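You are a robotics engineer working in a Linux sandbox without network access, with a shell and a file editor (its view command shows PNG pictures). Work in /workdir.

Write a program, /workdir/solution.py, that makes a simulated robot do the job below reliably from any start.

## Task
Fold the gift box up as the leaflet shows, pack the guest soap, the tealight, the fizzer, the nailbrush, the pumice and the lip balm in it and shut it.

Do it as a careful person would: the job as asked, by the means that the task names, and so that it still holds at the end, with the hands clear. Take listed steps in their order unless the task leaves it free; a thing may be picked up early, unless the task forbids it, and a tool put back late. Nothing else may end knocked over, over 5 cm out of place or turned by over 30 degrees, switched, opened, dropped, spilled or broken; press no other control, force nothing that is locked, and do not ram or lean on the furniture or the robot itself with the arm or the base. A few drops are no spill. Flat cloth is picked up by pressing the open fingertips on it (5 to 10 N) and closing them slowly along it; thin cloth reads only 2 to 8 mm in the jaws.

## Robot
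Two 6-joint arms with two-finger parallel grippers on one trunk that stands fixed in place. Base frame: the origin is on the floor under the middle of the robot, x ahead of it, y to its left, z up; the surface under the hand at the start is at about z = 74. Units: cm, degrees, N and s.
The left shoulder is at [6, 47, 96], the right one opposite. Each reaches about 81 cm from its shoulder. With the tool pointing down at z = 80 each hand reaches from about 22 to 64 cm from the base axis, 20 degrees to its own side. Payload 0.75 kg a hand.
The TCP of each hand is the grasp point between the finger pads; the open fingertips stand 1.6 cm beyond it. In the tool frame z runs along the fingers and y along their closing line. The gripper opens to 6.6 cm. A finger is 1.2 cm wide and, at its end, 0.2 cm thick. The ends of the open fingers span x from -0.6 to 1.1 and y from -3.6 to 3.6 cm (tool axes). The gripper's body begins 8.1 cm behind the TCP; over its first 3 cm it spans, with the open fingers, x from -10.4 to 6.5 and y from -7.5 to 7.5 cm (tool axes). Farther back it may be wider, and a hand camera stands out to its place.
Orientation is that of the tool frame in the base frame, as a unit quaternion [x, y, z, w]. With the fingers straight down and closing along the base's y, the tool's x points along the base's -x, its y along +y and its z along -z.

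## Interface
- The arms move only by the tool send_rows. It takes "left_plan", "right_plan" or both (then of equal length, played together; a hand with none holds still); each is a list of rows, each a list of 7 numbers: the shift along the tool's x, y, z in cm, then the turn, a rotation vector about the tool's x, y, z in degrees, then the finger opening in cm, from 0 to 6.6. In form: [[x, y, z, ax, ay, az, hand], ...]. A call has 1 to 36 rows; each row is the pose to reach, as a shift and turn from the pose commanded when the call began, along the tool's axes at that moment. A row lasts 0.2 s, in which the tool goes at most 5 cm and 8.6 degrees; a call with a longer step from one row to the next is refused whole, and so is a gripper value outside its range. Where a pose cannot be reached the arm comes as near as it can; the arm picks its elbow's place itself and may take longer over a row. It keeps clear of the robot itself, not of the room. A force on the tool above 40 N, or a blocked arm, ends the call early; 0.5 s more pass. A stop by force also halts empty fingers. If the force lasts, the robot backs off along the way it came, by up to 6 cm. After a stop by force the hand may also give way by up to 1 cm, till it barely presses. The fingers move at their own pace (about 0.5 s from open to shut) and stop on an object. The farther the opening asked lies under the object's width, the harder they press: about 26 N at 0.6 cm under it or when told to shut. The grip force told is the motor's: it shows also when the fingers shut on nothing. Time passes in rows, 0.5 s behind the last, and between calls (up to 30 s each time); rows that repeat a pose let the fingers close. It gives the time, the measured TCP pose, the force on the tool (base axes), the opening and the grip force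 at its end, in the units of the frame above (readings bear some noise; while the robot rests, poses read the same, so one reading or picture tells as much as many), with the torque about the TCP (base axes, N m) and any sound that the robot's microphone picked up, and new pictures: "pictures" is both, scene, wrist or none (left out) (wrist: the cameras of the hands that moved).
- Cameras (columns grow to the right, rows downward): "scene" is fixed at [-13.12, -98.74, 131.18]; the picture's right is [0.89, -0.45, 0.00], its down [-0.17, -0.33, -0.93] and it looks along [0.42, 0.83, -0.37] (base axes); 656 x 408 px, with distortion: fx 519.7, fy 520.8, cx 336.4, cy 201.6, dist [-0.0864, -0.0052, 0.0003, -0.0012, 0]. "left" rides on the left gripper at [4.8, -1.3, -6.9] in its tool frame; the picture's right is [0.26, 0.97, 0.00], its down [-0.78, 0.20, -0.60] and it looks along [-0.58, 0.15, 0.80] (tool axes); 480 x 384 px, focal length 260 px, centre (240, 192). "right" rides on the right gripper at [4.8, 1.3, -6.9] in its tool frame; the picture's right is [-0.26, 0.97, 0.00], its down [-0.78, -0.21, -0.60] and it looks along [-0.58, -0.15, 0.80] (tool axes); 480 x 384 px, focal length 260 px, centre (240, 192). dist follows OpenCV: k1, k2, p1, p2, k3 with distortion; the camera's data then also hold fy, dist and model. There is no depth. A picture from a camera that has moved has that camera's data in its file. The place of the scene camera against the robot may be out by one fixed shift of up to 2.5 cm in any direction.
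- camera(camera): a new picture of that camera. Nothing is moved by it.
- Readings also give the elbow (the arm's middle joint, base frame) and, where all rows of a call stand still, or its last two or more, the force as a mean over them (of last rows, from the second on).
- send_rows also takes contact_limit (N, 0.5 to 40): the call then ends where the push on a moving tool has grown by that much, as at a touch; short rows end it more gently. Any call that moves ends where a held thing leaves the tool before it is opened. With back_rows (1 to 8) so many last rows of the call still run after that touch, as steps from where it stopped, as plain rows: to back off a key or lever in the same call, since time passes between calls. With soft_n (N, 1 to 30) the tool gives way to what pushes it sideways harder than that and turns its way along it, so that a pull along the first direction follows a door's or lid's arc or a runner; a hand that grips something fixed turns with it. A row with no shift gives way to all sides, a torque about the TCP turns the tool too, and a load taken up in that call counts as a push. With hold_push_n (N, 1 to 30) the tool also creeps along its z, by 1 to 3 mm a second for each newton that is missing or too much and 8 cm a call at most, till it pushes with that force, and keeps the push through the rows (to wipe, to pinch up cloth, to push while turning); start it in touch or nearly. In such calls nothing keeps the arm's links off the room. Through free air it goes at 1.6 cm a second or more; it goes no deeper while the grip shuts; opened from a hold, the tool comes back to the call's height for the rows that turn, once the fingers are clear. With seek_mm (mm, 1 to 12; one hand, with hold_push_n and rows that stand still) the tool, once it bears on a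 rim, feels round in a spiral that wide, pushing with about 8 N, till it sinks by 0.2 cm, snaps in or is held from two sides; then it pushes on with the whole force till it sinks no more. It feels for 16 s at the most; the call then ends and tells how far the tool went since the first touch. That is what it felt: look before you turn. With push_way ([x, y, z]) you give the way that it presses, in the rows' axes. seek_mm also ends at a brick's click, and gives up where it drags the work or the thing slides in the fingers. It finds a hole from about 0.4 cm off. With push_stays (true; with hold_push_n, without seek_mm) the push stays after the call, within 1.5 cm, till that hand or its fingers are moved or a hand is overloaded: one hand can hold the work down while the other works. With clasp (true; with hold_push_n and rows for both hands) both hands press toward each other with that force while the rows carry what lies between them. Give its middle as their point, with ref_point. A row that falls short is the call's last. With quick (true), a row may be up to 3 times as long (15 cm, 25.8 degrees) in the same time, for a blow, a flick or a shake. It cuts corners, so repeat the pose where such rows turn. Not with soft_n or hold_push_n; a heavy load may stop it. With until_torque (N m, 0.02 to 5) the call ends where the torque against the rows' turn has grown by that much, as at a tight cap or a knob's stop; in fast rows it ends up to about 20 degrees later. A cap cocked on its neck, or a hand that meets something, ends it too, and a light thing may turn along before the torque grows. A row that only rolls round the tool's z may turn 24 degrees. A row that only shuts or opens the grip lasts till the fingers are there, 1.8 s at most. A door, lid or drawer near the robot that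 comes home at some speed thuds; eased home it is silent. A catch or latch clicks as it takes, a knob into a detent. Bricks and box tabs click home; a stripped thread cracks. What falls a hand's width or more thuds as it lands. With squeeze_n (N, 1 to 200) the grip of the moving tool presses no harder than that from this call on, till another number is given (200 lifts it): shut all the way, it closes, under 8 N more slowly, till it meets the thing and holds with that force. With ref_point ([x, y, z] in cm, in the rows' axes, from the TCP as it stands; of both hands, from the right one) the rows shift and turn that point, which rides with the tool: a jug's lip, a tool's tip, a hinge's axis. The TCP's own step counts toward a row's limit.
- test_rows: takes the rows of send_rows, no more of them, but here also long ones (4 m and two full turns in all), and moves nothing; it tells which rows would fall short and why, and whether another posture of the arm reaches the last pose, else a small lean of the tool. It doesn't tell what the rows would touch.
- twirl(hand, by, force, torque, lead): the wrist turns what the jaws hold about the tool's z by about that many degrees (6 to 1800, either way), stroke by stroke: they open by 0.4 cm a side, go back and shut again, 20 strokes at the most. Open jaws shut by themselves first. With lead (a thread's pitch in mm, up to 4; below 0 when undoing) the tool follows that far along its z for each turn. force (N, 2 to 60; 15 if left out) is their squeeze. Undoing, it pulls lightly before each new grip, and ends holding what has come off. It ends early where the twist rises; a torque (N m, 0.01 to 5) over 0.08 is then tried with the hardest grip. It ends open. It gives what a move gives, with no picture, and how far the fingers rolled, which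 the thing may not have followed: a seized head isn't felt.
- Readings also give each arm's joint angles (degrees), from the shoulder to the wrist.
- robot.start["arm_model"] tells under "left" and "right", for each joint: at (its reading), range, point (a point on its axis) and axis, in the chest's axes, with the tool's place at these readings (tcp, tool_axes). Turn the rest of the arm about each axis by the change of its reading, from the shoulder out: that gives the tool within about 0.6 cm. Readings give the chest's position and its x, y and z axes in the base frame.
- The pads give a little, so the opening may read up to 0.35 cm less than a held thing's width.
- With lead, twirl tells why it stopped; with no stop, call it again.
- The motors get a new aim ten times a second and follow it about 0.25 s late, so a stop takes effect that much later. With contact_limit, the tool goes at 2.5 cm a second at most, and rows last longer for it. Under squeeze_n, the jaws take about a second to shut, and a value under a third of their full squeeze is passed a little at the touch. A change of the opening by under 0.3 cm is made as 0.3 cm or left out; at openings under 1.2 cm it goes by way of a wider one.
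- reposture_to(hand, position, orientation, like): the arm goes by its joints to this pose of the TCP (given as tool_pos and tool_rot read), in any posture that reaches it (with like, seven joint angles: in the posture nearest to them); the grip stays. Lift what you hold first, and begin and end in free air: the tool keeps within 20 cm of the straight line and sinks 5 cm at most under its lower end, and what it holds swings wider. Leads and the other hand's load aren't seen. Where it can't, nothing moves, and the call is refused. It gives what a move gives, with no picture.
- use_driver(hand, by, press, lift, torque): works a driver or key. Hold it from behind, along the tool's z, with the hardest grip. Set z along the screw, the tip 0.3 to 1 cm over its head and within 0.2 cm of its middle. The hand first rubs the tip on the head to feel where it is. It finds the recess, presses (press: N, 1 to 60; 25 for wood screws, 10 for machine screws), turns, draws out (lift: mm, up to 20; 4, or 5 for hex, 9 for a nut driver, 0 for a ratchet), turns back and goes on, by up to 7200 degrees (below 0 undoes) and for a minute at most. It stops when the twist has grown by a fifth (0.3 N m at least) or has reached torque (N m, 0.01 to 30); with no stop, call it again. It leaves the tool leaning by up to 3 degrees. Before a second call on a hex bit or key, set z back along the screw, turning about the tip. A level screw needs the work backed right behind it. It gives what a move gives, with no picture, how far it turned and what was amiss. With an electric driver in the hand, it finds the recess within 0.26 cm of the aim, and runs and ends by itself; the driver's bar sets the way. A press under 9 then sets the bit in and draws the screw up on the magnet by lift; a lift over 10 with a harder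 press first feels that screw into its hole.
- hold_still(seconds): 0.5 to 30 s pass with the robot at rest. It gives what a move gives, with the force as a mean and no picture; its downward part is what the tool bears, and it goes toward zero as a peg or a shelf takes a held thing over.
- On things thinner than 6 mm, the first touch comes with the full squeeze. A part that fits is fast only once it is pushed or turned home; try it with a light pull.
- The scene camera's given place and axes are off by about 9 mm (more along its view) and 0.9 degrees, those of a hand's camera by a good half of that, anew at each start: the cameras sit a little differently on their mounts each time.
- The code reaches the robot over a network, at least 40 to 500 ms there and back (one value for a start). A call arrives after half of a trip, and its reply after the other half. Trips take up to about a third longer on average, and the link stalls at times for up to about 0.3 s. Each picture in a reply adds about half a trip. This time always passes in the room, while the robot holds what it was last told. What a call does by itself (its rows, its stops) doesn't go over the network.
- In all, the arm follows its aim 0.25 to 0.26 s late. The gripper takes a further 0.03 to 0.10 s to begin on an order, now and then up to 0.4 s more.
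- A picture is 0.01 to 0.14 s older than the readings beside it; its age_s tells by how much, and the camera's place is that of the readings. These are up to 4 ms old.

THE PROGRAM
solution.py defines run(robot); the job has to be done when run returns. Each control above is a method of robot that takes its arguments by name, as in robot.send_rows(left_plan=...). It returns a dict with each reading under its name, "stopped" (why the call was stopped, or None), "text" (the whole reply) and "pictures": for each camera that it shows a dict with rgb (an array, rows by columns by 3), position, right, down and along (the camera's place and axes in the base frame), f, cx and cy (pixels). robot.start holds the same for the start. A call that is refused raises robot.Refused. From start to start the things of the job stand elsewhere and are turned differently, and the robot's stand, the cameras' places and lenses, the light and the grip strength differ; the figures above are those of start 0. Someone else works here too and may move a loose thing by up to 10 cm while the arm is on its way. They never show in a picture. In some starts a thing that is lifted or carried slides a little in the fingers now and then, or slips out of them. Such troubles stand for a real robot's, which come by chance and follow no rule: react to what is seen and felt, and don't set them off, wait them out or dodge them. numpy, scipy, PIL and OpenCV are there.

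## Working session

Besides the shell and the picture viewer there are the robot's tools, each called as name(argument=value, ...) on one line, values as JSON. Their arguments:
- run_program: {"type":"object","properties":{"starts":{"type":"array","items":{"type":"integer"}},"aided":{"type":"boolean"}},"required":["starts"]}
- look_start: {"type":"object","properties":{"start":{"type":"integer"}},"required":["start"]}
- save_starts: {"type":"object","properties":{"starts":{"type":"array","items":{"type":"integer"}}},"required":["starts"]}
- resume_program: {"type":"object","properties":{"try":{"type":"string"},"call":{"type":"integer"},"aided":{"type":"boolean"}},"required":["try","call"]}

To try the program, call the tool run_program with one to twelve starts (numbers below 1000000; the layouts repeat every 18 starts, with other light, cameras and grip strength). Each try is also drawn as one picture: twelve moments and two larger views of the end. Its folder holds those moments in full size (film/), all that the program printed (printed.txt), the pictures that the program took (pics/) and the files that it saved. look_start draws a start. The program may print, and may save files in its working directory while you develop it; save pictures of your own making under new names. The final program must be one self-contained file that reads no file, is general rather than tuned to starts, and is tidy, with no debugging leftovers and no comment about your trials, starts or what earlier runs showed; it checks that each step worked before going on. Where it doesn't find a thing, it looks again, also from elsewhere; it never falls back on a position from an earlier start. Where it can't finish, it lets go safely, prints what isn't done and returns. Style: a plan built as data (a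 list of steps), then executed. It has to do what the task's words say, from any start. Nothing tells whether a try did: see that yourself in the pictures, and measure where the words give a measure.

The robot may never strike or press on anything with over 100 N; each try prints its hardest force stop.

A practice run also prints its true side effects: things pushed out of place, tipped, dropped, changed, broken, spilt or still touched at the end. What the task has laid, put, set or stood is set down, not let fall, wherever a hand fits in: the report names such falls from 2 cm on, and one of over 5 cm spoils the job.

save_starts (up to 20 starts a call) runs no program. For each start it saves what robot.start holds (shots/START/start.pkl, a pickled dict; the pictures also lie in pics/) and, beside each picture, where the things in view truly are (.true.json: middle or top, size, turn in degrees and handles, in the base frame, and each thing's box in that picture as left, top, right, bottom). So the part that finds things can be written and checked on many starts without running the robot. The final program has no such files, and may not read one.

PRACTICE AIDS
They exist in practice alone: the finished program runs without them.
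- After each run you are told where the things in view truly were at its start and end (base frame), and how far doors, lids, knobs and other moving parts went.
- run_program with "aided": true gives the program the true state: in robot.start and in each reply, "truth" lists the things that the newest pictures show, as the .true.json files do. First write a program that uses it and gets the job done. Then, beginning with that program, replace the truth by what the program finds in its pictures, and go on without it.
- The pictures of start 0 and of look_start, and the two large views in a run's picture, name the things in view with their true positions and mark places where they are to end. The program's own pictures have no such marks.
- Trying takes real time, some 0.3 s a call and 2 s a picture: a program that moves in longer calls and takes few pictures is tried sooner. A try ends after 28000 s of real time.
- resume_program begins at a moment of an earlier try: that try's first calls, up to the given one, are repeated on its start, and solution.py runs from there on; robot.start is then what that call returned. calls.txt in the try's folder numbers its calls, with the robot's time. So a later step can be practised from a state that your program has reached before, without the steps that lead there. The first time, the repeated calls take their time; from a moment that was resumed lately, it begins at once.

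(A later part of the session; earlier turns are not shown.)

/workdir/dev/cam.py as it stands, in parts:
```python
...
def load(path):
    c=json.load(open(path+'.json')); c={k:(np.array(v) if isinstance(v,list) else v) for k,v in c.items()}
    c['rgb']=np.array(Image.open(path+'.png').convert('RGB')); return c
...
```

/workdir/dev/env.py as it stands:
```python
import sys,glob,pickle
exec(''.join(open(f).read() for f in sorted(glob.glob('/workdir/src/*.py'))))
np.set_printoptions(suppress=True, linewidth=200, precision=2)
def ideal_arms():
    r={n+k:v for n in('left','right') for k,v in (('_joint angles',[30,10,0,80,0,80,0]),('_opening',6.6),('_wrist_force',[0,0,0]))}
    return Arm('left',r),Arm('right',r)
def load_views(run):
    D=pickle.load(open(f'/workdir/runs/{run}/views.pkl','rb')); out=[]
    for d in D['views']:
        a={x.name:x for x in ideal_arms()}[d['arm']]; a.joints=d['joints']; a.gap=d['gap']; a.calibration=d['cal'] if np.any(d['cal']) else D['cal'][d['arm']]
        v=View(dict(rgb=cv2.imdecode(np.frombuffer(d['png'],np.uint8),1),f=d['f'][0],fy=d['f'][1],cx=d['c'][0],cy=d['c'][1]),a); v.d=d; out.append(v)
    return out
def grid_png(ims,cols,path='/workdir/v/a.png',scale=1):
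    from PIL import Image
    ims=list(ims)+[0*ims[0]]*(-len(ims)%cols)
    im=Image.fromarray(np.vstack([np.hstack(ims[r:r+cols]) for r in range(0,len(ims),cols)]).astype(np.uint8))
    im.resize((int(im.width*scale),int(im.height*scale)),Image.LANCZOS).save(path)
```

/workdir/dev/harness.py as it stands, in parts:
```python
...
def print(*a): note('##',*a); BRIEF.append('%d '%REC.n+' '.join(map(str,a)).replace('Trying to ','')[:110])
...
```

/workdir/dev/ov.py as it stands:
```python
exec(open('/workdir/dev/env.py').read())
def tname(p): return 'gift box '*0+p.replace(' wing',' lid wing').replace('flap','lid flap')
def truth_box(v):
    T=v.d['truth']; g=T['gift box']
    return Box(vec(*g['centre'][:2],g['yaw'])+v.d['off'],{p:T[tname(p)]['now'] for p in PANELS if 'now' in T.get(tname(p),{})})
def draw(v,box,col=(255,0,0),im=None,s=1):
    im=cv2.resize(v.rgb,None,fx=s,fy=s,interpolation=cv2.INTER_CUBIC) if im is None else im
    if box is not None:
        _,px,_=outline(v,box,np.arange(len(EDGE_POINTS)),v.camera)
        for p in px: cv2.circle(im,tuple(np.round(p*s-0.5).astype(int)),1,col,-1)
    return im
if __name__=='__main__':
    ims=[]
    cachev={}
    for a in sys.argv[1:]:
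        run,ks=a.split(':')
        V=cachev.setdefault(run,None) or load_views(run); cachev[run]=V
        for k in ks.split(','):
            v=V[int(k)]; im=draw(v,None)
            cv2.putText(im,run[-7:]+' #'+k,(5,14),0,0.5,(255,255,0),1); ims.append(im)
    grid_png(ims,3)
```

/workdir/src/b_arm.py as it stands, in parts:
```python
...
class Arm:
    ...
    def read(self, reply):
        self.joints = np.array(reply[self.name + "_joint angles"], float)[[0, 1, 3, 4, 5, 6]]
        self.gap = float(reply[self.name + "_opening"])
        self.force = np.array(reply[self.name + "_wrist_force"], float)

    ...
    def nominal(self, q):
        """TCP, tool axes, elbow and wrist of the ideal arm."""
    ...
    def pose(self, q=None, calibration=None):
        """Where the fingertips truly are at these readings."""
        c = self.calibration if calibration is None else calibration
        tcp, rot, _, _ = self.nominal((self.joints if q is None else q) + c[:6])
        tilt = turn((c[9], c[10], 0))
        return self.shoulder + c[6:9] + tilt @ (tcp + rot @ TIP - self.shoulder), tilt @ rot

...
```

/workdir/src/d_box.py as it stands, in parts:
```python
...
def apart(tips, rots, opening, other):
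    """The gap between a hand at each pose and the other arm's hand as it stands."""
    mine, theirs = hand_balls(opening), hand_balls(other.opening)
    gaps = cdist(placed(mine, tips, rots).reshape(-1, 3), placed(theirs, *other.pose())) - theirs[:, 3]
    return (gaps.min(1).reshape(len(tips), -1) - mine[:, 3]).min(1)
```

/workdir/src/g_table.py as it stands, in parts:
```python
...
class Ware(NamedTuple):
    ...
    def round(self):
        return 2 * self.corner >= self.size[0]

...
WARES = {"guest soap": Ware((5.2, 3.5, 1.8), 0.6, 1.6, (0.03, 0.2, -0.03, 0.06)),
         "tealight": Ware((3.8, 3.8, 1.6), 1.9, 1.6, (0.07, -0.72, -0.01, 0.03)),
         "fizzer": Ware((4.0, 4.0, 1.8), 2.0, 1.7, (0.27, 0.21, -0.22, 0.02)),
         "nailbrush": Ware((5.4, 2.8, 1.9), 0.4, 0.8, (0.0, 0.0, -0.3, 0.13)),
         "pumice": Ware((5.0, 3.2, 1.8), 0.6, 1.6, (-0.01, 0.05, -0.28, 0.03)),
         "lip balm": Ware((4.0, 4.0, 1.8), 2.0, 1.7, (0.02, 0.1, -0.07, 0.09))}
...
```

View /workdir/v/a.png

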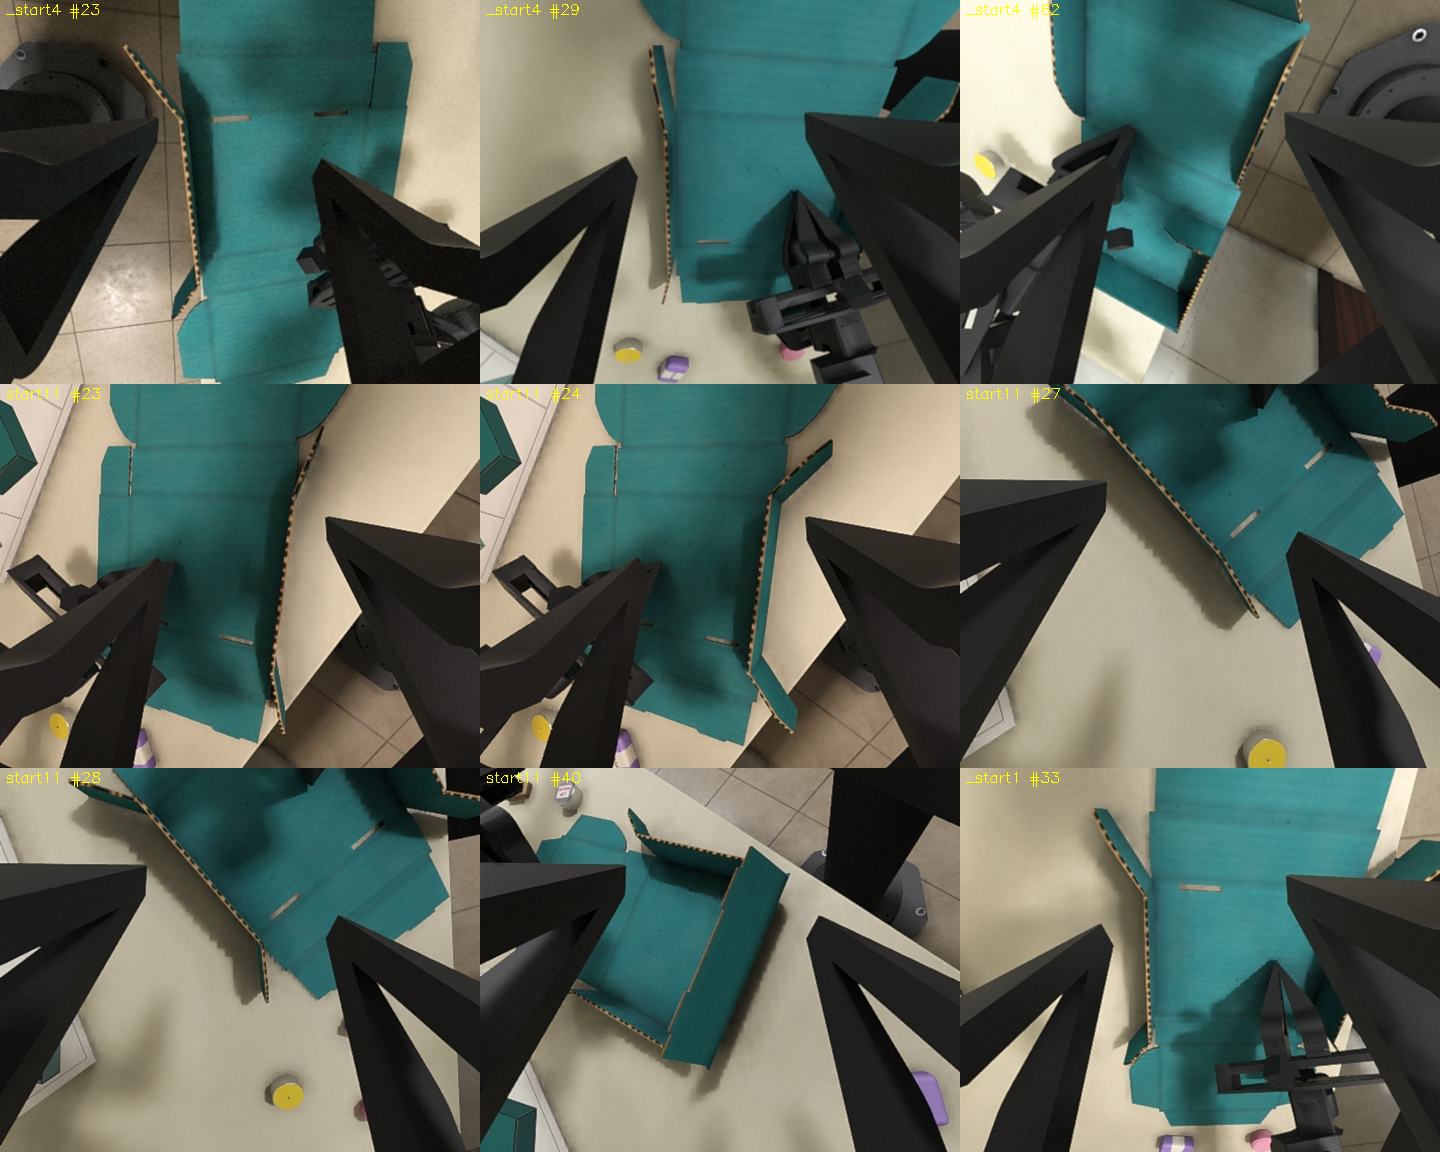

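```bash
cd /workdir; cat > dev/calls.py <<'E'
exec(open('/workdir/dev/env.py').read())
L=pickle.load(open(f'/workdir/runs/{sys.argv[1]}/log.pkl','rb')); a,b=int(sys.argv[2]),int(sys.argv[3])
arms={x.name:x for x in ideal_arms()}
for e in L:
    if a<=e['n']<=b:
        r=e['reply']; s='%d %.0f %s'%(e['n'],r.get('time',0),e['call'][:6])
        for n,arm in arms.items():
            if n+'_plan' in e['kw'] or e['kw'].get('hand')==n:
                arm.read(r); arm.calibration=e['arms'][n]['cal']; tip,rot=arm.pose()
                s+=' | %s r%d tip %s aim %s gap %.1f F %s'%(n[0],len(e['kw'].get(n+'_plan',[])),tip.round(1),arm.pose(e['arms'][n]['aim'])[0].round(1),arm.gap,arm.force.round())
        print(s,(r.get('stopped') or '')[:50])
E
python dev/calls.py 055_start4 328 346; python - <<'E'
exec(open('/workdir/dev/env.py').read())
V=load_views('055_start4')
for k in (19,40,60,68,69,70,71,72,73): 
    T=V[k].d['truth']; print(k,V[k].d['n'],[(n[:8],T[n]['centre'],T[n]['yaw'],n in V[k].d['fresh']) for n in ('gift box','guest soap')])
E
```

```text
328 916 send_r | l r21 tip [67.  28.3 82.6] aim [67.1 28.3 82.8] gap 6.6 F [ 4. -3.  2.] 
329 918 send_r | l r1 tip [66.7 28.8 82.3] aim [67.  28.1 82.8] gap 6.6 F [-14.   9.   2.] 
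330 920 send_r | l r8 tip [67.9 28.3 76.5] aim [67.  28.1 74.6] gap 6.6 F [-7.  5. 14.] 
331 925 send_r | l r8 tip [67.2 28.2 74.8] aim [67.  28.1 74.6] gap 3.5 F [ 3. -1.  5.] 
332 926 send_r | l r5 tip [66.5 28.5 80.7] aim [67.  28.1 82.8] gap 3.5 F [10. -6. -6.] 
333 930 send_r | l r14 tip [42.9 38.1 81.6] aim [43.2 38.  82.8] gap 3.5 F [13. -1. -5.] 
334 933 send_r | l r10 tip [42.6 38.2 74.8] aim [43.1 38.  74.5] gap 3.5 F [-12.   2.  11.] 
335 934 send_r | l r4 tip [42.6 38.7 74.8] aim [43.2 38.  74.6] gap 5.2 F [-7.  3. 10.] 
336 936 send_r | l r6 tip [42.6 38.4 81.6] aim [43.2 38.  82.8] gap 5.3 F [ 5. -0. -5.] 
337 939 send_r | l r4 tip [42.5 38.4 81.7] aim [43.2 38.  82.8] gap 6.5 F [-5. -1.  1.] 
338 946 send_r | l r29 tip [43.   2.4 81.1] aim [43.4  2.4 81.5] gap 0.2 F [ 0. -0. -6.] 
339 947 send_r | l r3 tip [34.1  2.3 82. ] aim [34.1  2.3 82.3] gap 3.0 F [  8. -10.  -5.] 
340 949 send_r | l r4 tip [33.9  2.3 76.4] aim [34.1  2.3 76.7] gap 3.0 F [ 2. -2.  3.] 
341 951 send_r | l r4 tip [33.8  2.3 76.4] aim [34.1  2.3 76.7] gap 0.0 F [ 2. -3.  3.] 
342 953 send_r | l r6 tip [33.8  5.  76.6] aim [33.9  5.  76.7] gap 0.0 F [  6. -10.  -6.] 
343 954 send_r | l r3 tip [33.8  5.1 76.5] aim [33.9  5.  76.7] gap 3.0 F [ 6. -9. -5.] 
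344 956 send_r | l r4 tip [33.9  5.  82.3] aim [33.9  5.  82.3] gap 3.0 F [-1. -0. -5.] 
345 958 send_r | l r7 tip [ 41.1   3.2 102.5] aim [ 41.2   3.  102.7] gap 6.6 F [-1. -1. -5.] 
346 961 send_r | l r5 tip [44.6  7.8 82.2] aim [44.7  7.8 82.3] gap 3.0 F [ 1. -3.  2.] 
19 18 [('gift box', [48.7, -5.1, 74.1], -174.0, True), ('guest so', [62.9, 22.5, 74.9], 46.0, True)]
40 167 [('gift box', [42.1, 0.4, 74.1], 179.0, True), ('guest so', [62.9, 22.5, 74.9], 46.0, True)]
60 279 [('gift box', [42.7, 14.5, 74.2], 180.0, True), ('guest so', [62.9, 22.5, 74.9], 46.0, True)]
68 324 [('gift box', [42.8, 2.2, 74.1], 180.0, True), ('guest so', [62.9, 22.5, 74.9], 46.0, True)]
69 326 [('gift box', [54.6, 19.1, 74.1], 171.0, True), ('guest so', [66.2, 27.7, 74.9], 58.0, True)]
70 327 [('gift box', [54.6, 19.1, 74.1], 171.0, True), ('guest so', [66.2, 27.7, 74.9], 58.0, True)]
71 328 [('gift box', [54.6, 19.1, 74.1], 171.0, True), ('guest so', [66.2, 27.7, 74.9], 58.0, True)]
72 345 [('gift box', [52.8, 5.7, 74.1], 166.0, True), ('guest so', [42.5, 38.0, 74.9], -164.0, True)]
73 352 [('gift box', [42.4, 7.4, 74.1], 180.0, True), ('guest so', [42.5, 38.0, 74.9], -164.0, True)]
```

```bash
cd /workdir; python dev/calls.py 055_start4 319 327; echo; python dev/calls.py 055_start4 440 467; echo; python dev/calls.py 055_start1 408 428
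```

```text
319 881 send_r | l r9 tip [43.6  2.6 74.7] aim [42.2  3.8 71.3] gap 0.0 F [-8. 11. 27.] 
320 884 send_r | r r11 tip [ 43.3 -26.9  86.3] aim [ 43.4 -26.9  86.4] gap 0.0 F [2. 2. 3.] 
321 892 send_r | l r36 tip [43.6  2.6 74.6] aim [41.8  3.3 71.4] gap 0.0 F [-4.  7. 27.] | r r36 tip [42.9 -5.2 84.8] aim [42.7 -4.9 84.8] gap 0.0 F [-8. -8.  3.] 
322 894 send_r | l r5 tip [43.6  2.6 74.6] aim [41.5  3.  71.5] gap 0.0 F [-3.  7. 28.] | r r5 tip [43.6 -3.8 82.8] aim [42.1 -2.3 82.8] gap 0.0 F [ -8. -16.   7.] 
323 899 send_r | l r21 tip [43.6  2.6 74.6] aim [42.2  3.8 71.3] gap 0.0 F [-6.  5. 27.] | r r21 tip [ 43.3 -22.1  93.4] aim [ 43.4 -22.   93.3] gap 0.0 F [-1. -0. -6.] 
324 902 send_r | r r9 tip [ 37.4 -18.   95.5] aim [ 37.4 -17.9  95.5] gap 6.6 F [-10.  -7.  -3.] 
325 905 send_r | r r5 tip [ 41.1 -30.7 108.6] aim [ 41.1 -30.7 108.5] gap 6.6 F [8. 4. 5.] 
326 908 send_r | l r10 tip [62.9 23.5 80.6] aim [63.7 22.8 82.8] gap 6.6 F [-1. -0. -5.] 
327 911 send_r | l r8 tip [55.6 11.2 91.5] aim [55.6 10.6 93.8] gap 6.6 F [ 1. -1. -5.] 

440 1196 send_r | l r8 tip [43.1  4.3 79.5] aim [42.   5.5 76.4] gap 0.0 F [-4.  4. 25.] 
441 1200 send_r | r r15 tip [ 43.2 -29.4  91.3] aim [ 43.2 -29.4  91.4] gap 0.0 F [2. 1. 4.] 
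442 1208 send_r | l r36 tip [43.1  4.3 79.5] aim [41.6  5.  76.5] gap 0.0 F [-2.  6. 23.] | r r36 tip [ 42.6 -11.   85.2] aim [ 42.6 -10.8  85.4] gap 0.0 F [-8. -6.  2.] 
443 1212 send_r | l r13 tip [43.2  4.4 79.5] aim [41.6  5.1 76.4] gap 0.0 F [-2.  4. 23.] | r r13 tip [43.1 -5.3 81.8] aim [42.4 -4.5 81.5] gap 0.0 F [-14. -17.  11.] 
444 1214 send_r | l r10 tip [43.2  8.1 82.7] aim [43.2  8.  82.8] gap 0.0 F [ 9. -6. -5.] 
445 1217 send_r | l r8 tip [43.4  5.1 84.6] aim [43.2  5.  84.7] gap 0.0 F [-8.  7.  4.] 
446 1219 send_r | l r5 tip [43.4  4.3 83.1] aim [42.9  4.  83.3] gap 0.0 F [-7.  8.  4.] 
447 1220 send_r | l r3 tip [43.4  4.  82.9] aim [42.7  3.4 83. ] gap 0.0 F [-7.  9.  3.] 
448 1222 send_r | l r3 tip [43.1  3.3 82.7] aim [42.4  2.8 82.8] gap 0.0 F [-7. 10.  4.] 
449 1223 send_r | l r2 tip [43.1  3.  82.6] aim [42.2  2.2 82.8] gap 0.0 F [-7. 12.  2.] 
450 1224 send_r | l r2 tip [43.1  2.8 82.5] aim [42.1  2.  82.8] gap 0.0 F [-6. 10.  3.] 
451 1225 send_r | l r4 tip [43.2  3.1 81.6] aim [42.3  2.6 81.1] gap 0.0 F [1. 2. 9.] | r r4 tip [42.9 -4.3 81.3] aim [42.3 -4.2 80.3] gap 0.0 F [-10. -13.  14.] 
452 1227 send_r | l r4 tip [43.5  3.8 80.4] aim [42.3  2.9 80.4] gap 0.0 F [2. 3. 5.] | r r4 tip [43.  -3.9 81.4] aim [42.4 -4.1 79.7] gap 0.0 F [-11. -14.  17.] 
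453 1228 send_r | l r4 tip [43.4  4.1 80. ] aim [42.3  3.1 80.1] gap 0.0 F [2. 2. 6.] | r r4 tip [43.2 -3.8 81.4] aim [42.5 -4.1 79.3] gap 0.0 F [-12. -14.  20.] 
454 1231 send_r | l r7 tip [43.4  7.9 82.7] aim [43.2  8.  82.8] gap 0.0 F [ 9. -6. -6.] 
455 1232 send_r | r r4 tip [43.5 -3.5 81.3] aim [42.3 -4.3 77.9] gap 0.0 F [-12. -13.  25.] 
456 1234 send_r | r r5 tip [43.4 -3.3 81.4] aim [42.1 -5.1 75.8] gap 0.0 F [-2. -0.  2.] stopped in row 5 (right hand): the force on the to
457 1237 send_r | l r9 tip [43.3 12.2 86.1] aim [43.3 12.3 86.9] gap 0.0 F [ 9. -6. -5.] 
458 1240 send_r | r r10 tip [43.5 -5.7 87. ] aim [43.5 -5.5 87.4] gap 0.0 F [ 8.  6. -4.] 
459 1242 send_r | l r9 tip [ 41.4  -4.8 102. ] aim [ 41.4  -4.5 102.7] gap 6.6 F [-12.  14.  -5.] 
460 1244 repost | r r0 tip [43.4 -5.8 87.1] aim [43.5 -5.5 87.4] gap 0.0 F [ 5.  4. -5.] 
461 1247 send_r | r r10 tip [ 41.1 -30.1 108.7] aim [ 41.4 -30.  108.7] gap 0.0 F [-0.  0. -5.] 
462 1249 send_r | l r9 tip [44.5  4.5 83.5] aim [44.4  4.7 84.3] gap 0.0 F [ 2. -1.  4.] 
463 1251 send_r | l r4 tip [44.5  4.5 79.5] aim [44.4  4.7 80. ] gap 0.0 F [-1.  2.  7.] 
464 1253 send_r | l r9 tip [44.5  4.4 79.6] aim [43.3  5.7 76.3] gap 0.0 F [-9.  9. 32.] 
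465 1258 send_r | r r20 tip [43.8 -8.4 97.1] aim [43.9 -8.6 97.2] gap 0.0 F [2. 1. 3.] 
466 1263 send_r | l r32 tip [44.6  4.3 79.5] aim [42.9  5.3 76.4] gap 0.0 F [-2.  2.  1.] | r r32 tip [44.3 -5.2 86.9] aim [43.2 -4.5 81.5] gap 0.0 F [ 0. -0.  1.] stopped in row 21 (right hand): the force on the t
467 1266 send_r | r r9 tip [44.  -9.9 90.6] aim [44.1 -9.8 90.8] gap 0.0 F [ 9.  6. -4.] 

408 1001 send_r | r r7 tip [ 40.2 -12.6  79.5] aim [ 39.2 -13.3  77.2] gap 0.0 F [-1. -2. 24.] 
409 1004 send_r | l r13 tip [40.1 20.  92.7] aim [40.2 20.1 92.9] gap 0.0 F [ 2. -1.  4.] 
410 1012 send_r | l r36 tip [39.8  2.4 84.9] aim [39.5  2.1 85. ] gap 0.0 F [-6.  8.  3.] | r r36 tip [ 40.2 -12.6  79.4] aim [ 39.  -12.9  77.3] gap 0.0 F [-4. -5. 24.] 
411 1015 send_r | l r12 tip [40.9 -2.2 82. ] aim [39.4 -3.5 81.4] gap 0.0 F [-15.  25.  14.] | r r12 tip [ 40.6 -13.1  79.4] aim [ 39.  -13.   77.2] gap 0.0 F [-2. -9. 26.] 
412 1018 send_r | r r9 tip [ 40.1 -16.2  82.8] aim [ 40.1 -16.1  82.8] gap 0.0 F [ 8.  4. -5.] 
413 1021 send_r | r r11 tip [ 40.3 -14.7  86.3] aim [ 40.  -13.7  86.8] gap 0.0 F [ 2. -4.  3.] 
414 1022 send_r | r r5 tip [ 40.4 -13.7  84.6] aim [ 39.9 -12.9  85. ] gap 0.0 F [ -8. -10.   1.] 
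415 1024 send_r | r r2 tip [ 40.4 -13.4  84.2] aim [ 39.8 -12.4  84.6] gap 0.0 F [-7. -8.  1.] 
416 1025 send_r | r r3 tip [ 40.4 -12.9  83.9] aim [ 39.6 -11.9  84.4] gap 0.0 F [-5. -8.  1.] 
417 1026 send_r | r r2 tip [ 40.5 -12.5  83.9] aim [ 39.5 -11.4  84.3] gap 0.0 F [-6. -9.  0.] 
418 1027 send_r | r r2 tip [ 40.4 -12.2  83.9] aim [ 39.5 -11.1  84.2] gap 0.0 F [ -6. -10.   1.] 
419 1028 send_r | l r4 tip [40.9 -5.  81.5] aim [39.6 -5.2 80. ] gap 0.0 F [-9. 15. 13.] | r r4 tip [ 40.1 -13.5  80.6] aim [ 39.5 -12.4  81.1] gap 0.0 F [ 2. -3.  3.] 
420 1030 send_r | l r4 tip [41.  -5.2 81.3] aim [39.8 -5.3 79.5] gap 0.0 F [-9. 16. 14.] | r r4 tip [ 40.2 -14.   79.9] aim [ 39.5 -12.7  80.4] gap 0.0 F [ 2. -5.  3.] 
421 1031 send_r | l r4 tip [41.1 -5.4 81.2] aim [39.9 -5.3 79.1] gap 0.0 F [-7. 14. 16.] | r r4 tip [ 40.3 -14.2  79.5] aim [ 39.5 -12.9  80. ] gap 0.0 F [ 1. -5.  2.] 
422 1034 send_r | r r7 tip [ 39.7 -17.6  82.8] aim [ 39.8 -17.5  82.8] gap 0.0 F [ 8.  5. -5.] 
423 1035 send_r | l r4 tip [40.7 -5.7 79.4] aim [39.7 -5.  77.5] gap 0.0 F [-5.  5. 11.] 
424 1037 send_r | l r6 tip [40.7 -5.9 79.4] aim [39.7 -4.1 75. ] gap 0.0 F [-0. -1. 23.] 
425 1041 send_r | l r19 tip [40.7 -5.7 85. ] aim [40.6 -5.8 85.2] gap 0.0 F [ 1. -0. -6.] 
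426 1044 send_r | r r8 tip [ 41.4 -30.7 108.4] aim [ 41.3 -30.7 108.4] gap 0.0 F [-1. -0. -4.] 
427 1046 send_r | l r10 tip [44.5  1.  98.7] aim [44.3  0.9 98.5] gap 6.6 F [-0.  1. -5.] 
428 1049 send_r | l r9 tip [ 41.   31.2 108.4] aim [ 41.2  31.2 108.4] gap 6.6 F [ 7. -5.  3.] 
```

```bash
cd /workdir; python dev/calls.py 055_start2 86 91; echo; python dev/calls.py 055_start11 146 174; echo;  python dev/calls.py 055_start1 173 199
```

```text
86 227 send_r | l r1 tip [34.3  0.2 74.9] aim [34.   2.4 71.5] gap 0.0 F [-8.  4. 28.] | r r1 tip [40.4 -0.3 76.6] aim [37.7 -0.2 74.2] gap 6.6 F [ 3. -3. 19.] 
87 231 send_r | l r18 tip [34.4  0.2 75. ] aim [33.   2.  71.3] gap 0.0 F [ 2.  0. 30.] | r r18 tip [45.9 -1.6 82.2] aim [45.9 -1.7 82.2] gap 6.6 F [ 0.  0. -6.] 
88 233 send_r | r r6 tip [ 43.4 -11.4  87.1] aim [ 43.3 -11.2  87.2] gap 6.6 F [-1. -1. -5.] 
89 235 send_r | r r4 tip [42.7 -4.5 88.7] aim [42.8 -4.5 88.6] gap 6.6 F [-13. -16.  -3.] 
90 238 send_r | l r7 tip [34.   0.6 81.4] aim [34.2  0.5 81.6] gap 0.0 F [ 0.  1. -7.] 

146 347 send_r | l r13 tip [34.1 17.4 80.3] aim [34.  17.4 80.5] gap 0.0 F [ 2. -1.  4.] 
147 355 send_r | l r33 tip [36.8 10.1 81. ] aim [36.6  9.8 81.1] gap 4.5 F [-6.  8.  3.] | r r33 tip [41.  -1.3 75.1] aim [38.6 -2.3 71. ] gap 0.0 F [-1. -6. 32.] 
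148 357 send_r | l r8 tip [37.7  6.7 80.5] aim [37.4  6.2 81. ] gap 4.5 F [-8. 10.  3.] | r r8 tip [40.9 -1.4 75. ] aim [38.1 -1.8 71.1] gap 0.0 F [ -3. -12.  31.] 
149 358 send_r | l r4 tip [38.   5.8 79.5] aim [37.8  5.5 79.6] gap 5.0 F [-8. 11.  6.] | r r4 tip [41.  -1.4 75. ] aim [38.4 -2.1 71.1] gap 0.0 F [ -6. -12.  31.] 
150 360 send_r | l r4 tip [38.2  5.4 78.5] aim [38.   5.3 78.2] gap 5.5 F [-8. 10.  7.] | r r4 tip [41.  -1.4 75. ] aim [38.8 -2.4 71. ] gap 0.0 F [ -7. -10.  31.] 
151 361 send_r | l r4 tip [38.5  5.  77.8] aim [38.3  5.3 77.1] gap 5.0 F [-6.  9.  8.] | r r4 tip [41.  -1.3 75.1] aim [39.2 -2.8 71. ] gap 0.0 F [-6. -6. 30.] 
152 363 send_r | l r4 tip [38.4  4.9 77. ] aim [38.1  4.5 76.9] gap 4.0 F [-6. 13.  7.] | r r4 tip [41.  -1.3 75.1] aim [38.3 -2.  71.1] gap 0.0 F [ -4. -10.  31.] 
153 364 send_r | l r3 tip [38.5  4.9 76.7] aim [38.1  4.4 76.2] gap 4.0 F [ 4. -4.  2.] stopped in row 3 (left hand): the held thing left 
154 366 send_r | l r3 tip [38.5  4.9 76.5] aim [38.1  4.4 76.2] gap 4.0 F [-1.  1.  1.] stopped in row 3 (left hand): the held thing left 
155 369 send_r | l r10 tip [38.9  5.2 83.1] aim [39.   5.1 83.5] gap 5.0 F [ 1. -1. -4.] 
156 372 send_r | r r14 tip [43.2 -2.8 86.1] aim [41.  -3.2 81.5] gap 0.0 F [ 8.  7. -5.] 
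157 373 repost | l r0 tip [39.1  5.1 83.6] aim [39.   5.1 83.5] gap 5.0 F [-1.  1. -4.] 
158 375 send_r | l r6 tip [35.7 10.3 92.4] aim [35.5 10.3 92.2] gap 6.6 F [10. -7. -3.] 
159 378 send_r | l r8 tip [ 41.2  29.7 109. ] aim [ 41.2  29.5 109. ] gap 6.6 F [-1. -2. -5.] 
160 379 send_r | r r2 tip [43.2 -1.8 86.5] aim [41.1 -2.  81.6] gap 0.0 F [-10.  -7.   2.] 
161 380 send_r | r r5 tip [43.8 -1.4 80.3] aim [41.1 -2.  75.3] gap 0.0 F [-9. -7.  4.] 
162 383 send_r | r r10 tip [42.7 -2.6 75.7] aim [39.7 -3.4 71. ] gap 0.0 F [-1. -1.  4.] 
163 386 send_r | l r14 tip [37.5  7.9 80.4] aim [37.5  7.8 80.5] gap 0.0 F [2. 1. 5.] 
164 394 send_r | l r36 tip [36.3 11.1 80.7] aim [36.3 11.  80.6] gap 3.0 F [-0.  0. -6.] | r r36 tip [42.1 -2.4 75.5] aim [39.1 -2.9 71.1] gap 0.0 F [-2. -3.  2.] 
165 396 send_r | l r5 tip [36.9  9.1 80.9] aim [37.   9.  81.1] gap 4.5 F [-6.  7.  2.] | r r5 tip [42.1 -2.3 75.5] aim [39.1 -2.9 71.1] gap 0.0 F [ 0. -0.  2.] 
166 398 send_r | l r8 tip [37.9  5.4 80.9] aim [37.8  5.3 80.9] gap 4.5 F [-5.  7.  3.] | r r8 tip [41.4 -1.8 75.4] aim [38.5 -2.4 71.2] gap 0.0 F [-3. -4.  3.] 
167 400 send_r | l r4 tip [38.2  4.6 79.7] aim [38.1  4.7 79.5] gap 5.1 F [-4.  5.  6.] | r r4 tip [41.4 -1.9 75.4] aim [38.8 -2.7 71.1] gap 0.0 F [-2. -3.  2.] 
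168 401 send_r | l r4 tip [38.3  4.1 78.6] aim [38.4  4.5 78.1] gap 5.4 F [-7.  6.  5.] | r r4 tip [41.7 -2.1 75.4] aim [39.2 -3.  71.1] gap 0.0 F [0. 1. 2.] 
169 403 send_r | l r4 tip [38.8  3.6 78.4] aim [38.6  4.5 77.1] gap 4.9 F [-6.  7. 10.] | r r4 tip [42.2 -2.4 75.4] aim [39.7 -3.4 71. ] gap 0.0 F [0. 1. 1.] 
170 405 send_r | l r4 tip [39.2  2.9 78.7] aim [38.4  3.7 76.9] gap 4.5 F [-5.  8. 13.] | r r4 tip [41.6 -2.  75.4] aim [38.8 -2.6 71.1] gap 0.0 F [-2. -4.  2.] 
171 406 send_r | l r3 tip [39.3  2.6 79. ] aim [38.5  3.5 76.2] gap 4.4 F [-7. 12. 20.] 
172 408 send_r | l r3 tip [39.4  2.6 79. ] aim [38.5  3.6 75.3] gap 4.3 F [ 2. -1. 32.] 
173 409 send_r | l r4 tip [39.4  2.6 78.9] aim [38.3  4.2 73.6] gap 5.2 F [ 3. -4.  1.] | r r4 tip [41.6 -2.  75.4] aim [38.9 -2.8 71.1] gap 0.0 F [0. 0. 0.] stopped in row 3 (left hand): the force on the too
174 412 send_r | l r10 tip [39.6  3.  85.8] aim [39.5  2.8 85.9] gap 6.2 F [ 5. -8. -3.] 

173 417 send_r | r r10 tip [ 40.  -26.5  80.4] aim [ 40.2 -26.7  80.5] gap 0.0 F [-0.  1.  3.] 
174 424 send_r | l r34 tip [40.3 -4.9 74.8] aim [38.4 -3.4 70.3] gap 0.0 F [-8. 13. 30.] | r r34 tip [ 40.2 -18.8  81.3] aim [ 39.7 -18.6  81. ] gap 4.5 F [-4. -5.  1.] 
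175 427 send_r | l r9 tip [40.3 -5.  74.8] aim [38.  -3.7 70.5] gap 0.0 F [-4. 10. 29.] | r r9 tip [ 39.6 -15.2  80.6] aim [ 39.1 -14.4  80.9] gap 4.4 F [ -8. -10.   3.] 
176 428 send_r | l r4 tip [40.3 -5.  74.8] aim [38.2 -3.5 70.4] gap 0.0 F [-0.  3. 28.] | r r4 tip [ 39.7 -14.4  79.6] aim [ 39.2 -13.8  79.6] gap 5.1 F [-7. -8.  7.] 
177 430 send_r | l r4 tip [40.3 -4.9 74.7] aim [38.5 -3.3 70.3] gap 0.0 F [-2.  5. 29.] | r r4 tip [ 39.7 -14.   78.4] aim [ 39.4 -13.7  78.4] gap 5.4 F [-8. -8.  5.] 
178 431 send_r | l r4 tip [40.3 -4.9 74.7] aim [38.9 -2.9 70.2] gap 0.0 F [-2.  3. 30.] | r r4 tip [ 39.8 -13.8  77.6] aim [ 39.8 -13.9  77.4] gap 5.1 F [-8. -8.  5.] 
179 433 send_r | l r4 tip [40.3 -5.  74.8] aim [38.2 -3.6 70.4] gap 0.0 F [-2.  4. 29.] | r r4 tip [ 39.8 -13.6  77.1] aim [ 39.1 -12.7  77. ] gap 4.0 F [ -9. -13.   6.] 
180 434 send_r | r r3 tip [ 39.8 -13.5  76.7] aim [ 39.2 -12.6  76.3] gap 4.0 F [ -9. -14.  11.] 
181 436 send_r | r r3 tip [ 40.  -13.8  75.5] aim [ 39.2 -12.7  75.3] gap 3.7 F [4. 3. 0.] stopped in row 3 (right hand): the held thing left
182 437 send_r | r r4 tip [ 40.  -13.6  75.6] aim [ 39.2 -12.7  75.3] gap 3.7 F [-3. -8.  8.] 
183 439 send_r | l r4 tip [40.4 -4.9 74.8] aim [38.3 -3.5 70.4] gap 0.0 F [ 0.  0. -1.] | r r4 tip [ 40.  -13.7  74.7] aim [ 39.2 -13.3  73.8] gap 3.3 F [5. 3. 1.] stopped in row 4 (right hand): the held thing left
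184 440 send_r | l r4 tip [40.4 -4.9 74.8] aim [38.3 -3.5 70.4] gap 0.0 F [-1.  5. 25.] | r r4 tip [ 40.  -13.7  74.7] aim [ 39.2 -13.3  73.8] gap 3.3 F [ -5. -10.  17.] 
185 442 send_r | r r3 tip [ 40.  -13.9  74.8] aim [ 39.4 -13.5  74.3] gap 2.7 F [6. 2. 1.] 
186 444 send_r | r r2 tip [ 40.  -14.3  74.8] aim [ 39.5 -13.7  74.6] gap 2.0 F [ 3. -2. -3.] 
187 444 send_r | r r2 tip [ 40.  -14.6  74.7] aim [ 39.5 -14.   74.6] gap 1.4 F [9. 5. 0.] 
188 446 send_r | l r6 tip [40.4 -4.9 74.8] aim [38.9 -2.9 70.2] gap 0.0 F [-6.  8. 23.] | r r6 tip [ 40.  -14.9  74.8] aim [ 40.1 -15.1  74.5] gap 0.8 F [ 6.  8. -2.] 
189 449 send_r | r r5 tip [ 39.9 -15.2  76. ] aim [ 40.1 -15.1  76.3] gap 1.6 F [ 8.  7. -7.] 
190 451 send_r | r r6 tip [ 39.9 -15.   76. ] aim [ 40.1 -15.1  76.3] gap 0.8 F [ 5.  7. -3.] 
191 453 send_r | r r4 tip [ 39.9 -15.   76. ] aim [ 39.7 -15.4  75.2] gap 0.8 F [ 1.  1. 13.] 
192 454 send_r | r r4 tip [ 39.9 -15.   76. ] aim [ 39.5 -15.7  74.6] gap 0.9 F [ 1.  2. 18.] 
193 456 send_r | r r4 tip [ 40.  -15.   75.9] aim [ 39.2 -16.   74. ] gap 0.9 F [-2. -0. 24.] 
194 458 send_r | r r6 tip [ 40.2 -14.9  75.9] aim [ 40.1 -15.1  75.7] gap 2.4 F [-1. -2. -3.] 
195 460 send_r | r r10 tip [ 40.1 -14.9  81. ] aim [ 40.1 -14.8  81.2] gap 0.0 F [-8. -8.  2.] 
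196 463 send_r | r r9 tip [ 39.9 -14.9  79.4] aim [ 39.5 -15.4  77.4] gap 0.0 F [-3. -3. 27.] 
197 465 send_r | r r7 tip [ 40.1 -14.9  84. ] aim [ 40.1 -14.8  84.2] gap 0.0 F [ 0. -1. -5.] 
198 466 repost | r r0 tip [ 40.1 -14.8  84.2] aim [ 40.1 -14.8  84.2] gap 0.0 F [ 4.  3. -5.] 
199 468 send_r | r r5 tip [ 36.6 -15.4  90.6] aim [ 36.8 -15.4  90.5] gap 6.6 F [ 6.  4. -3.] 
```

```bash
cd /workdir; python dev/ov.py 055_start4:91,92,93,94,95 055_start1:77,78,79,80; python - <<'E'
exec(open('/workdir/dev/env.py').read())
for run,ks in (('055_start4',(91,93,94,95)),('055_start1',(77,79,80))):
  V=load_views(run)
  for k in ks:
    T=V[k].d['truth']; print(run,k,V[k].d['n'],{n:t['now'] for n,t in T.items() if 'now' in t and n in V[k].d['fresh']})
  print({n:(t['centre'],t.get('yaw')) for n,t in T.items() if n in WARES or n=='gift box'})
E
```

```text
055_start4 91 436 {'right front ear': 89.6, 'right side': 89.5, 'front wall': 89.5, 'wall top': 80.4, 'inner wall': 98.6, 'left front ear': 89.6, 'left back ear': 84.7, 'left side': 89.5}
055_start4 93 444 {'right back ear': 92.7, 'lid': 61.8, 'back wall': 90.6, 'front wall': 89.4, 'wall top': 92.4, 'lid flap': 52.3, 'inner wall': 86.8, 'left back ear': 91.9}
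055_start4 94 459 {'right lid wing': 89.0, 'right back ear': 90.2, 'lid': 55.8, 'back wall': 70.4, 'wall top': 92.3, 'lid flap': 66.4, 'left lid wing': 92.2, 'left back ear': 88.2}
055_start4 95 465 {'right front ear': 90.3, 'right side': 89.6, 'front wall': 90.6, 'wall top': 92.3, 'lid flap': 66.4, 'inner wall': 86.8, 'left front ear': 90.3, 'left side': 89.6}
{'gift box': ([43.5, -2.7, 74.1], 178.0), 'guest soap': ([47.8, -6.2, 75.2], -91.0), 'tealight': ([38.0, -0.3, 75.1], 175.0), 'fizzer': ([42.6, -0.3, 75.2], 69.0), 'nailbrush': ([43.1, -5.6, 75.2], 88.0), 'pumice': ([38.3, -6.1, 75.2], -92.0), 'lip balm': ([47.6, 0.2, 75.2], 92.0)}
055_start1 77 405 {'left front ear': 89.6, 'left side': 91.3, 'front wall': 89.4, 'wall top': 86.6, 'inner wall': 92.5, 'left back ear': 91.0, 'back wall': 39.0, 'right front ear': 89.6}
055_start1 79 412 {'left lid wing': 89.2, 'lid flap': 50.9, 'front wall': 89.4, 'wall top': 86.6, 'lid': 52.0, 'inner wall': 92.5, 'left back ear': 98.8, 'back wall': 90.8}
055_start1 80 427 {'left lid wing': 88.7, 'wall top': 86.6, 'lid': 95.2, 'right lid wing': 91.7, 'left back ear': 89.5, 'back wall': 87.5, 'right back ear': 89.5, 'right side': 91.4}
{'gift box': ([40.9, -8.7, 74.1], -7.0), 'guest soap': ([36.4, -5.1, 75.2], 81.0), 'tealight': ([45.6, -12.0, 75.1], 174.0), 'fizzer': ([41.7, -11.1, 75.2], -8.0), 'nailbrush': ([41.4, -4.9, 75.2], 84.0), 'pumice': ([45.6, -6.3, 75.2], 83.0), 'lip balm': ([36.1, -10.9, 75.2], 117.0)}
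```

View /workdir/v/a.png

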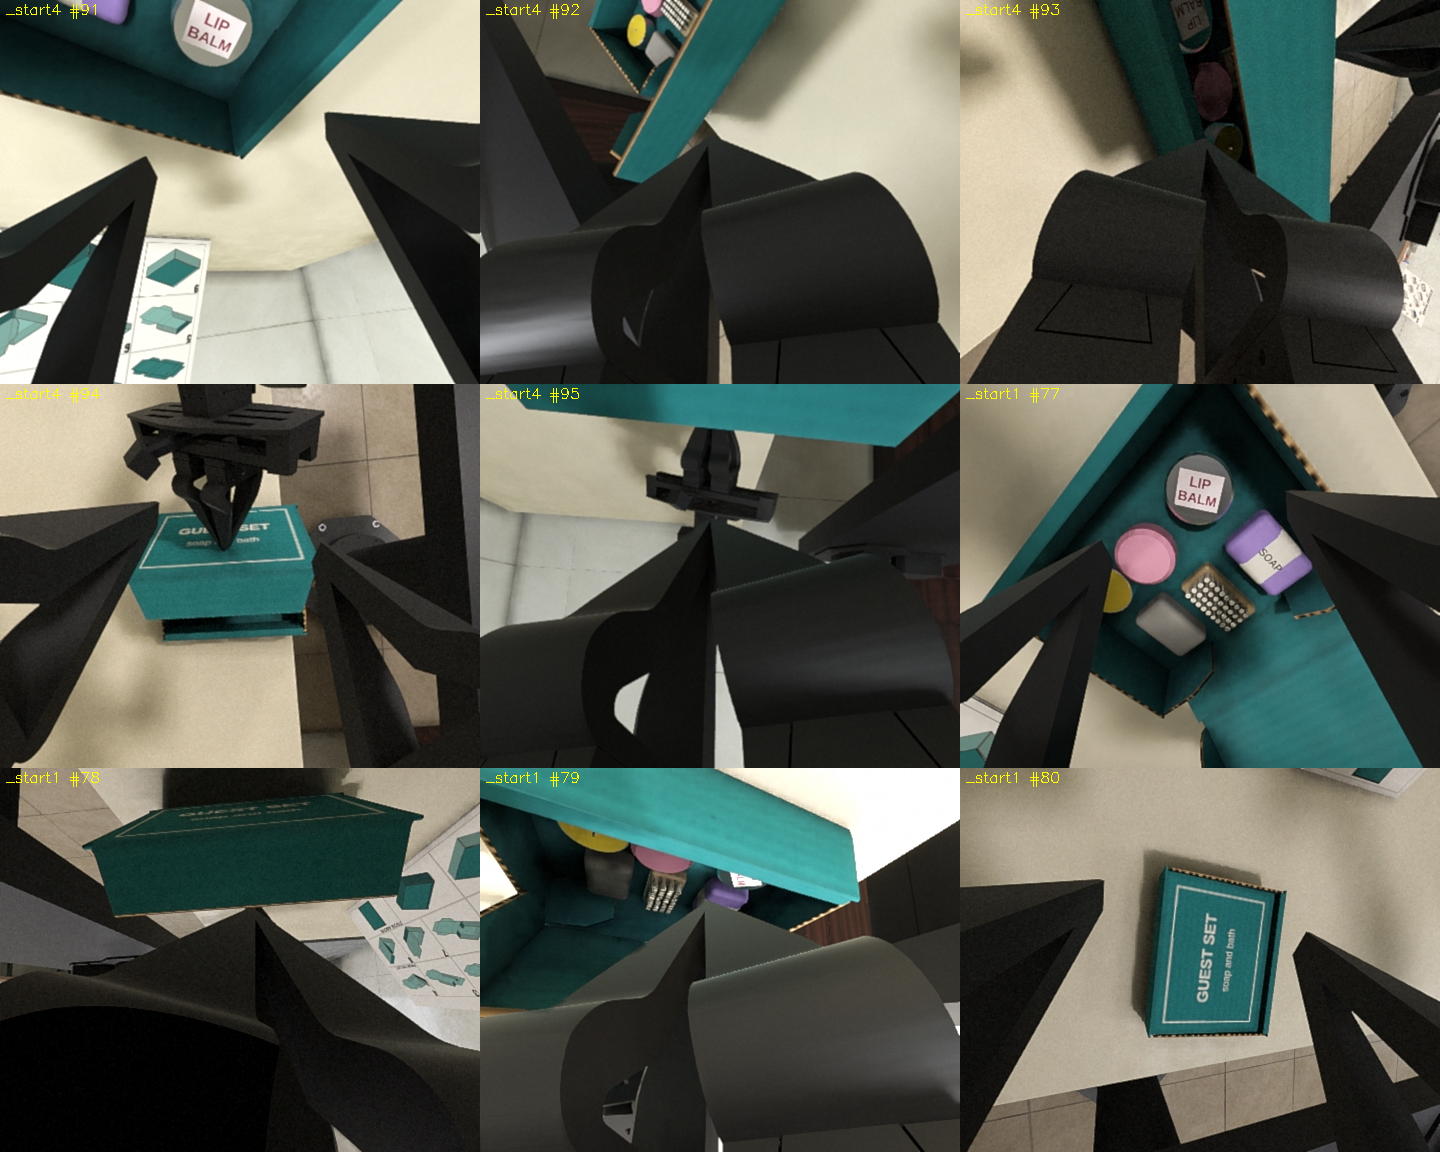

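```bash
cd /workdir; cat > dev/t30.py <<'E'
exec(open('/workdir/dev/env.py').read())
def state(run,n):
    L=pickle.load(open(f'/workdir/runs/{run}/log.pkl','rb')); e=[x for x in L if x['n']==n][0]; arms=ideal_arms()
    for a in arms:
        a.read(e['reply']); a.calibration=e['arms'][a.name]['cal']; a.aim=e['arms'][a.name]['aim']; a.opening=a.gap
    return arms,e
for run,n in (('055_start1',254),('055_start1',255),('055_start1',338),('055_start1',339),('055_start1',340),('055_start1',341),('055_start2',90)):
    arms,e=state(run,n); print(run,n,[l for l in e['reply']['text'].split('\n') if 'leant' in l or 'reach' in l])
    for a in arms:
        t,r,el,w=a.nominal(a.joints); ta,ra,ela,wa=a.nominal(a.aim)
        print('  ',a.name,'tip',a.pose()[0].round(1),'wrist',w.round(1),'elbow',el.round(1),'aim wrist',wa.round(1),'x',r[:,0].round(2),'z',r[:,2].round(2),'q',a.joints.round())
    print('   apart',apart(*[x[None] for x in arms[0].pose()],arms[0].gap,arms[1]))
E
python dev/t30.py; ls runs/055_start1/pics | grep -E "^3[34]"; grep -n "leant" -r runs/*/printed.txt runs/*/log.txt runs/*/calls.txt | cut -c1-200 | head
```

```text
055_start1 254 []
   left tip [35.4 20.5 74.9] wrist [22.3 19.4 91.9] elbow [ 16.1  29.9 119.3] aim wrist [22.5 19.4 91.3] x [0.8  0.16 0.57] z [ 0.58  0.02 -0.82] q [ 60.  29. 127. -81.  31. -36.]
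   right tip [37.9  7.7 74.8] wrist [37.8 -5.2 91.4] elbow [ 22.9 -24.8 108.5] aim wrist [37.3 -5.8 87.4] x [-0.99 -0.13 -0.09] z [-0.01  0.61 -0.79] q [53. 54. 70. 45. 32.  9.]
   apart [7.45]
055_start1 255 ["left hand out of reach, approached as far as the arm can: row 4 (row 4: the arm would meet the robot's body; short by 1.0 cm and 1.0 degrees)"]
   left tip [35.4 18.3 75.5] wrist [22.1 17.9 92.4] elbow [ 15.6  29.6 119.3] aim wrist [21.8 17.2 92.2] x [0.8  0.15 0.57] z [ 0.58 -0.02 -0.81] q [ 61.  29. 124. -79.  31. -39.]
   right tip [37.9  7.7 74.9] wrist [37.9 -5.2 91.5] elbow [ 22.9 -24.8 108.5] aim wrist [35.9 -4.6 87.7] x [-0.99 -0.13 -0.09] z [-0.01  0.61 -0.79] q [53. 54. 70. 45. 32. 10.]
   apart [5.81]
055_start1 338 []
   left tip [40.1 23.9 86.9] wrist [44.9 40.  99.7] elbow [ 23.8  43.8 120.7] aim wrist [44.9 40.1 99.9] x [-0.75 -0.3   0.59] z [-0.21 -0.75 -0.63] q [ 10.  25. 110.  57.  67.  11.]
   right tip [40.2 -5.1 74.7] wrist [32.8 -6.9 94.7] elbow [ 19.9 -26.2 113.6] aim wrist [32.6 -7.1 92.1] x [-0.4   0.92 -0.06] z [ 0.35  0.08 -0.93] q [ 56.  44.  86. -23.  38. 139.]
   apart [23.92]
055_start1 339 []
   left tip [39.5  1.7 84.4] wrist [44.1 17.7 97.1] elbow [ 25.   32.4 115. ] aim wrist [44.  17.5 97. ] x [-0.76 -0.29  0.58] z [-0.2  -0.75 -0.63] q [38. 40. 86. 65. 52. 29.]
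   right tip [40.2 -5.1 74.7] wrist [32.8 -6.8 94.7] elbow [ 19.9 -26.2 113.6] aim wrist [32.2 -6.8 92.2] x [-0.39  0.92 -0.07] z [ 0.35  0.08 -0.93] q [ 56.  44.  86. -23.  38. 139.]
   apart [3.09]
055_start1 340 ['the right forearm leant on something, up to 6 N']
   left tip [40.6  1.  83. ] wrist [44.9 17.1 95.7] elbow [ 25.8  31.8 113.6] aim wrist [43.7 15.5 95.6] x [-0.75 -0.3   0.59] z [-0.19 -0.75 -0.63] q [38. 44. 83. 65. 52. 29.]
   right tip [40.2 -5.1 74.7] wrist [32.8 -6.8 94.7] elbow [ 19.9 -26.2 113.6] aim wrist [32.  -6.7 92.2] x [-0.39  0.92 -0.07] z [ 0.35  0.08 -0.93] q [ 56.  44.  86. -23.  38. 139.]
   apart [3.18]
055_start1 341 ['the right forearm leant on something, up to 6 N']
   left tip [40.1 19.1 93.5] wrist [ 44.7  35.2 106.3] elbow [ 20.6  42.5 122.5] aim wrist [ 44.7  35.3 106.2] x [-0.76 -0.29  0.58] z [-0.2  -0.75 -0.63] q [ 17.  19. 104.  56.  68.  23.]
   right tip [40.2 -5.1 74.7] wrist [32.8 -6.8 94.6] elbow [ 19.9 -26.2 113.6] aim wrist [32.6 -7.1 92.1] x [-0.39  0.92 -0.07] z [ 0.35  0.08 -0.93] q [ 56.  44.  86. -23.  38. 139.]
   apart [21.45]
055_start2 90 []
   left tip [34.   0.6 81.4] wrist [36.6 13.2 98. ] elbow [ 21.   30.5 116.9] aim wrist [36.8 13.2 98.2] x [ 0.52 -0.73  0.45] z [-0.14 -0.59 -0.79] q [ 48.  36.  94.  52.  40. 129.]
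   right tip [42.7 -4.4 88.8] wrist [ 42.5  -2.7 110.1] elbow [ 23.4 -25.9 109.7] aim wrist [ 42.7  -2.9 109.9] x [ 0.1  -0.99  0.11] z [-0.   -0.11 -0.99] q [ 50.  52.  37.  -4.  96. -45.]
   apart [1.08]
336_right.json
336_right.png
341_left.json
341_left.png
345_left.json
345_left.png
345_right.json
345_right.png
346_left.json
346_left.png
runs/055_start1/log.txt:164:340 830 !!  ['the right forearm leant on something, up to 6 N']
runs/055_start1/log.txt:165:341 835 !!  ['the right forearm leant on something, up to 6 N']
```

```bash
cd /workdir; cat > dev/t31.py <<'E'
exec(open('/workdir/dev/ov.py').read().split("if __name__")[0])
ims=[]
for run,ks in (('055_start4',(23,29,62)),('055_start11',(23,27,40)),('055_start2',(24,)),('055_start1',(55,))):
    V=load_views(run)
    for k in ks:
        v=V[k]; c=np.log(cv2.GaussianBlur(v.rgb.astype(np.float32),(0,0),0.6)+10)
        red=c[...,0]-c[...,2]; K=np.ones((7,7))
        th=cv2.morphologyEx(red,cv2.MORPH_TOPHAT,K); bh=cv2.morphologyEx(c[...,0],cv2.MORPH_BLACKHAT,K)
        cut=np.clip(th/0.3-0.3,0,1)*(red>0.05); dark=np.clip(bh/0.5-0.2,0,1)*(red>0.05)
        ims+=[np.dstack([cut*255,dark*255,v.card*90])]
grid_png(ims,3)
E
python dev/t31.py
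```

```text
(no output)
```

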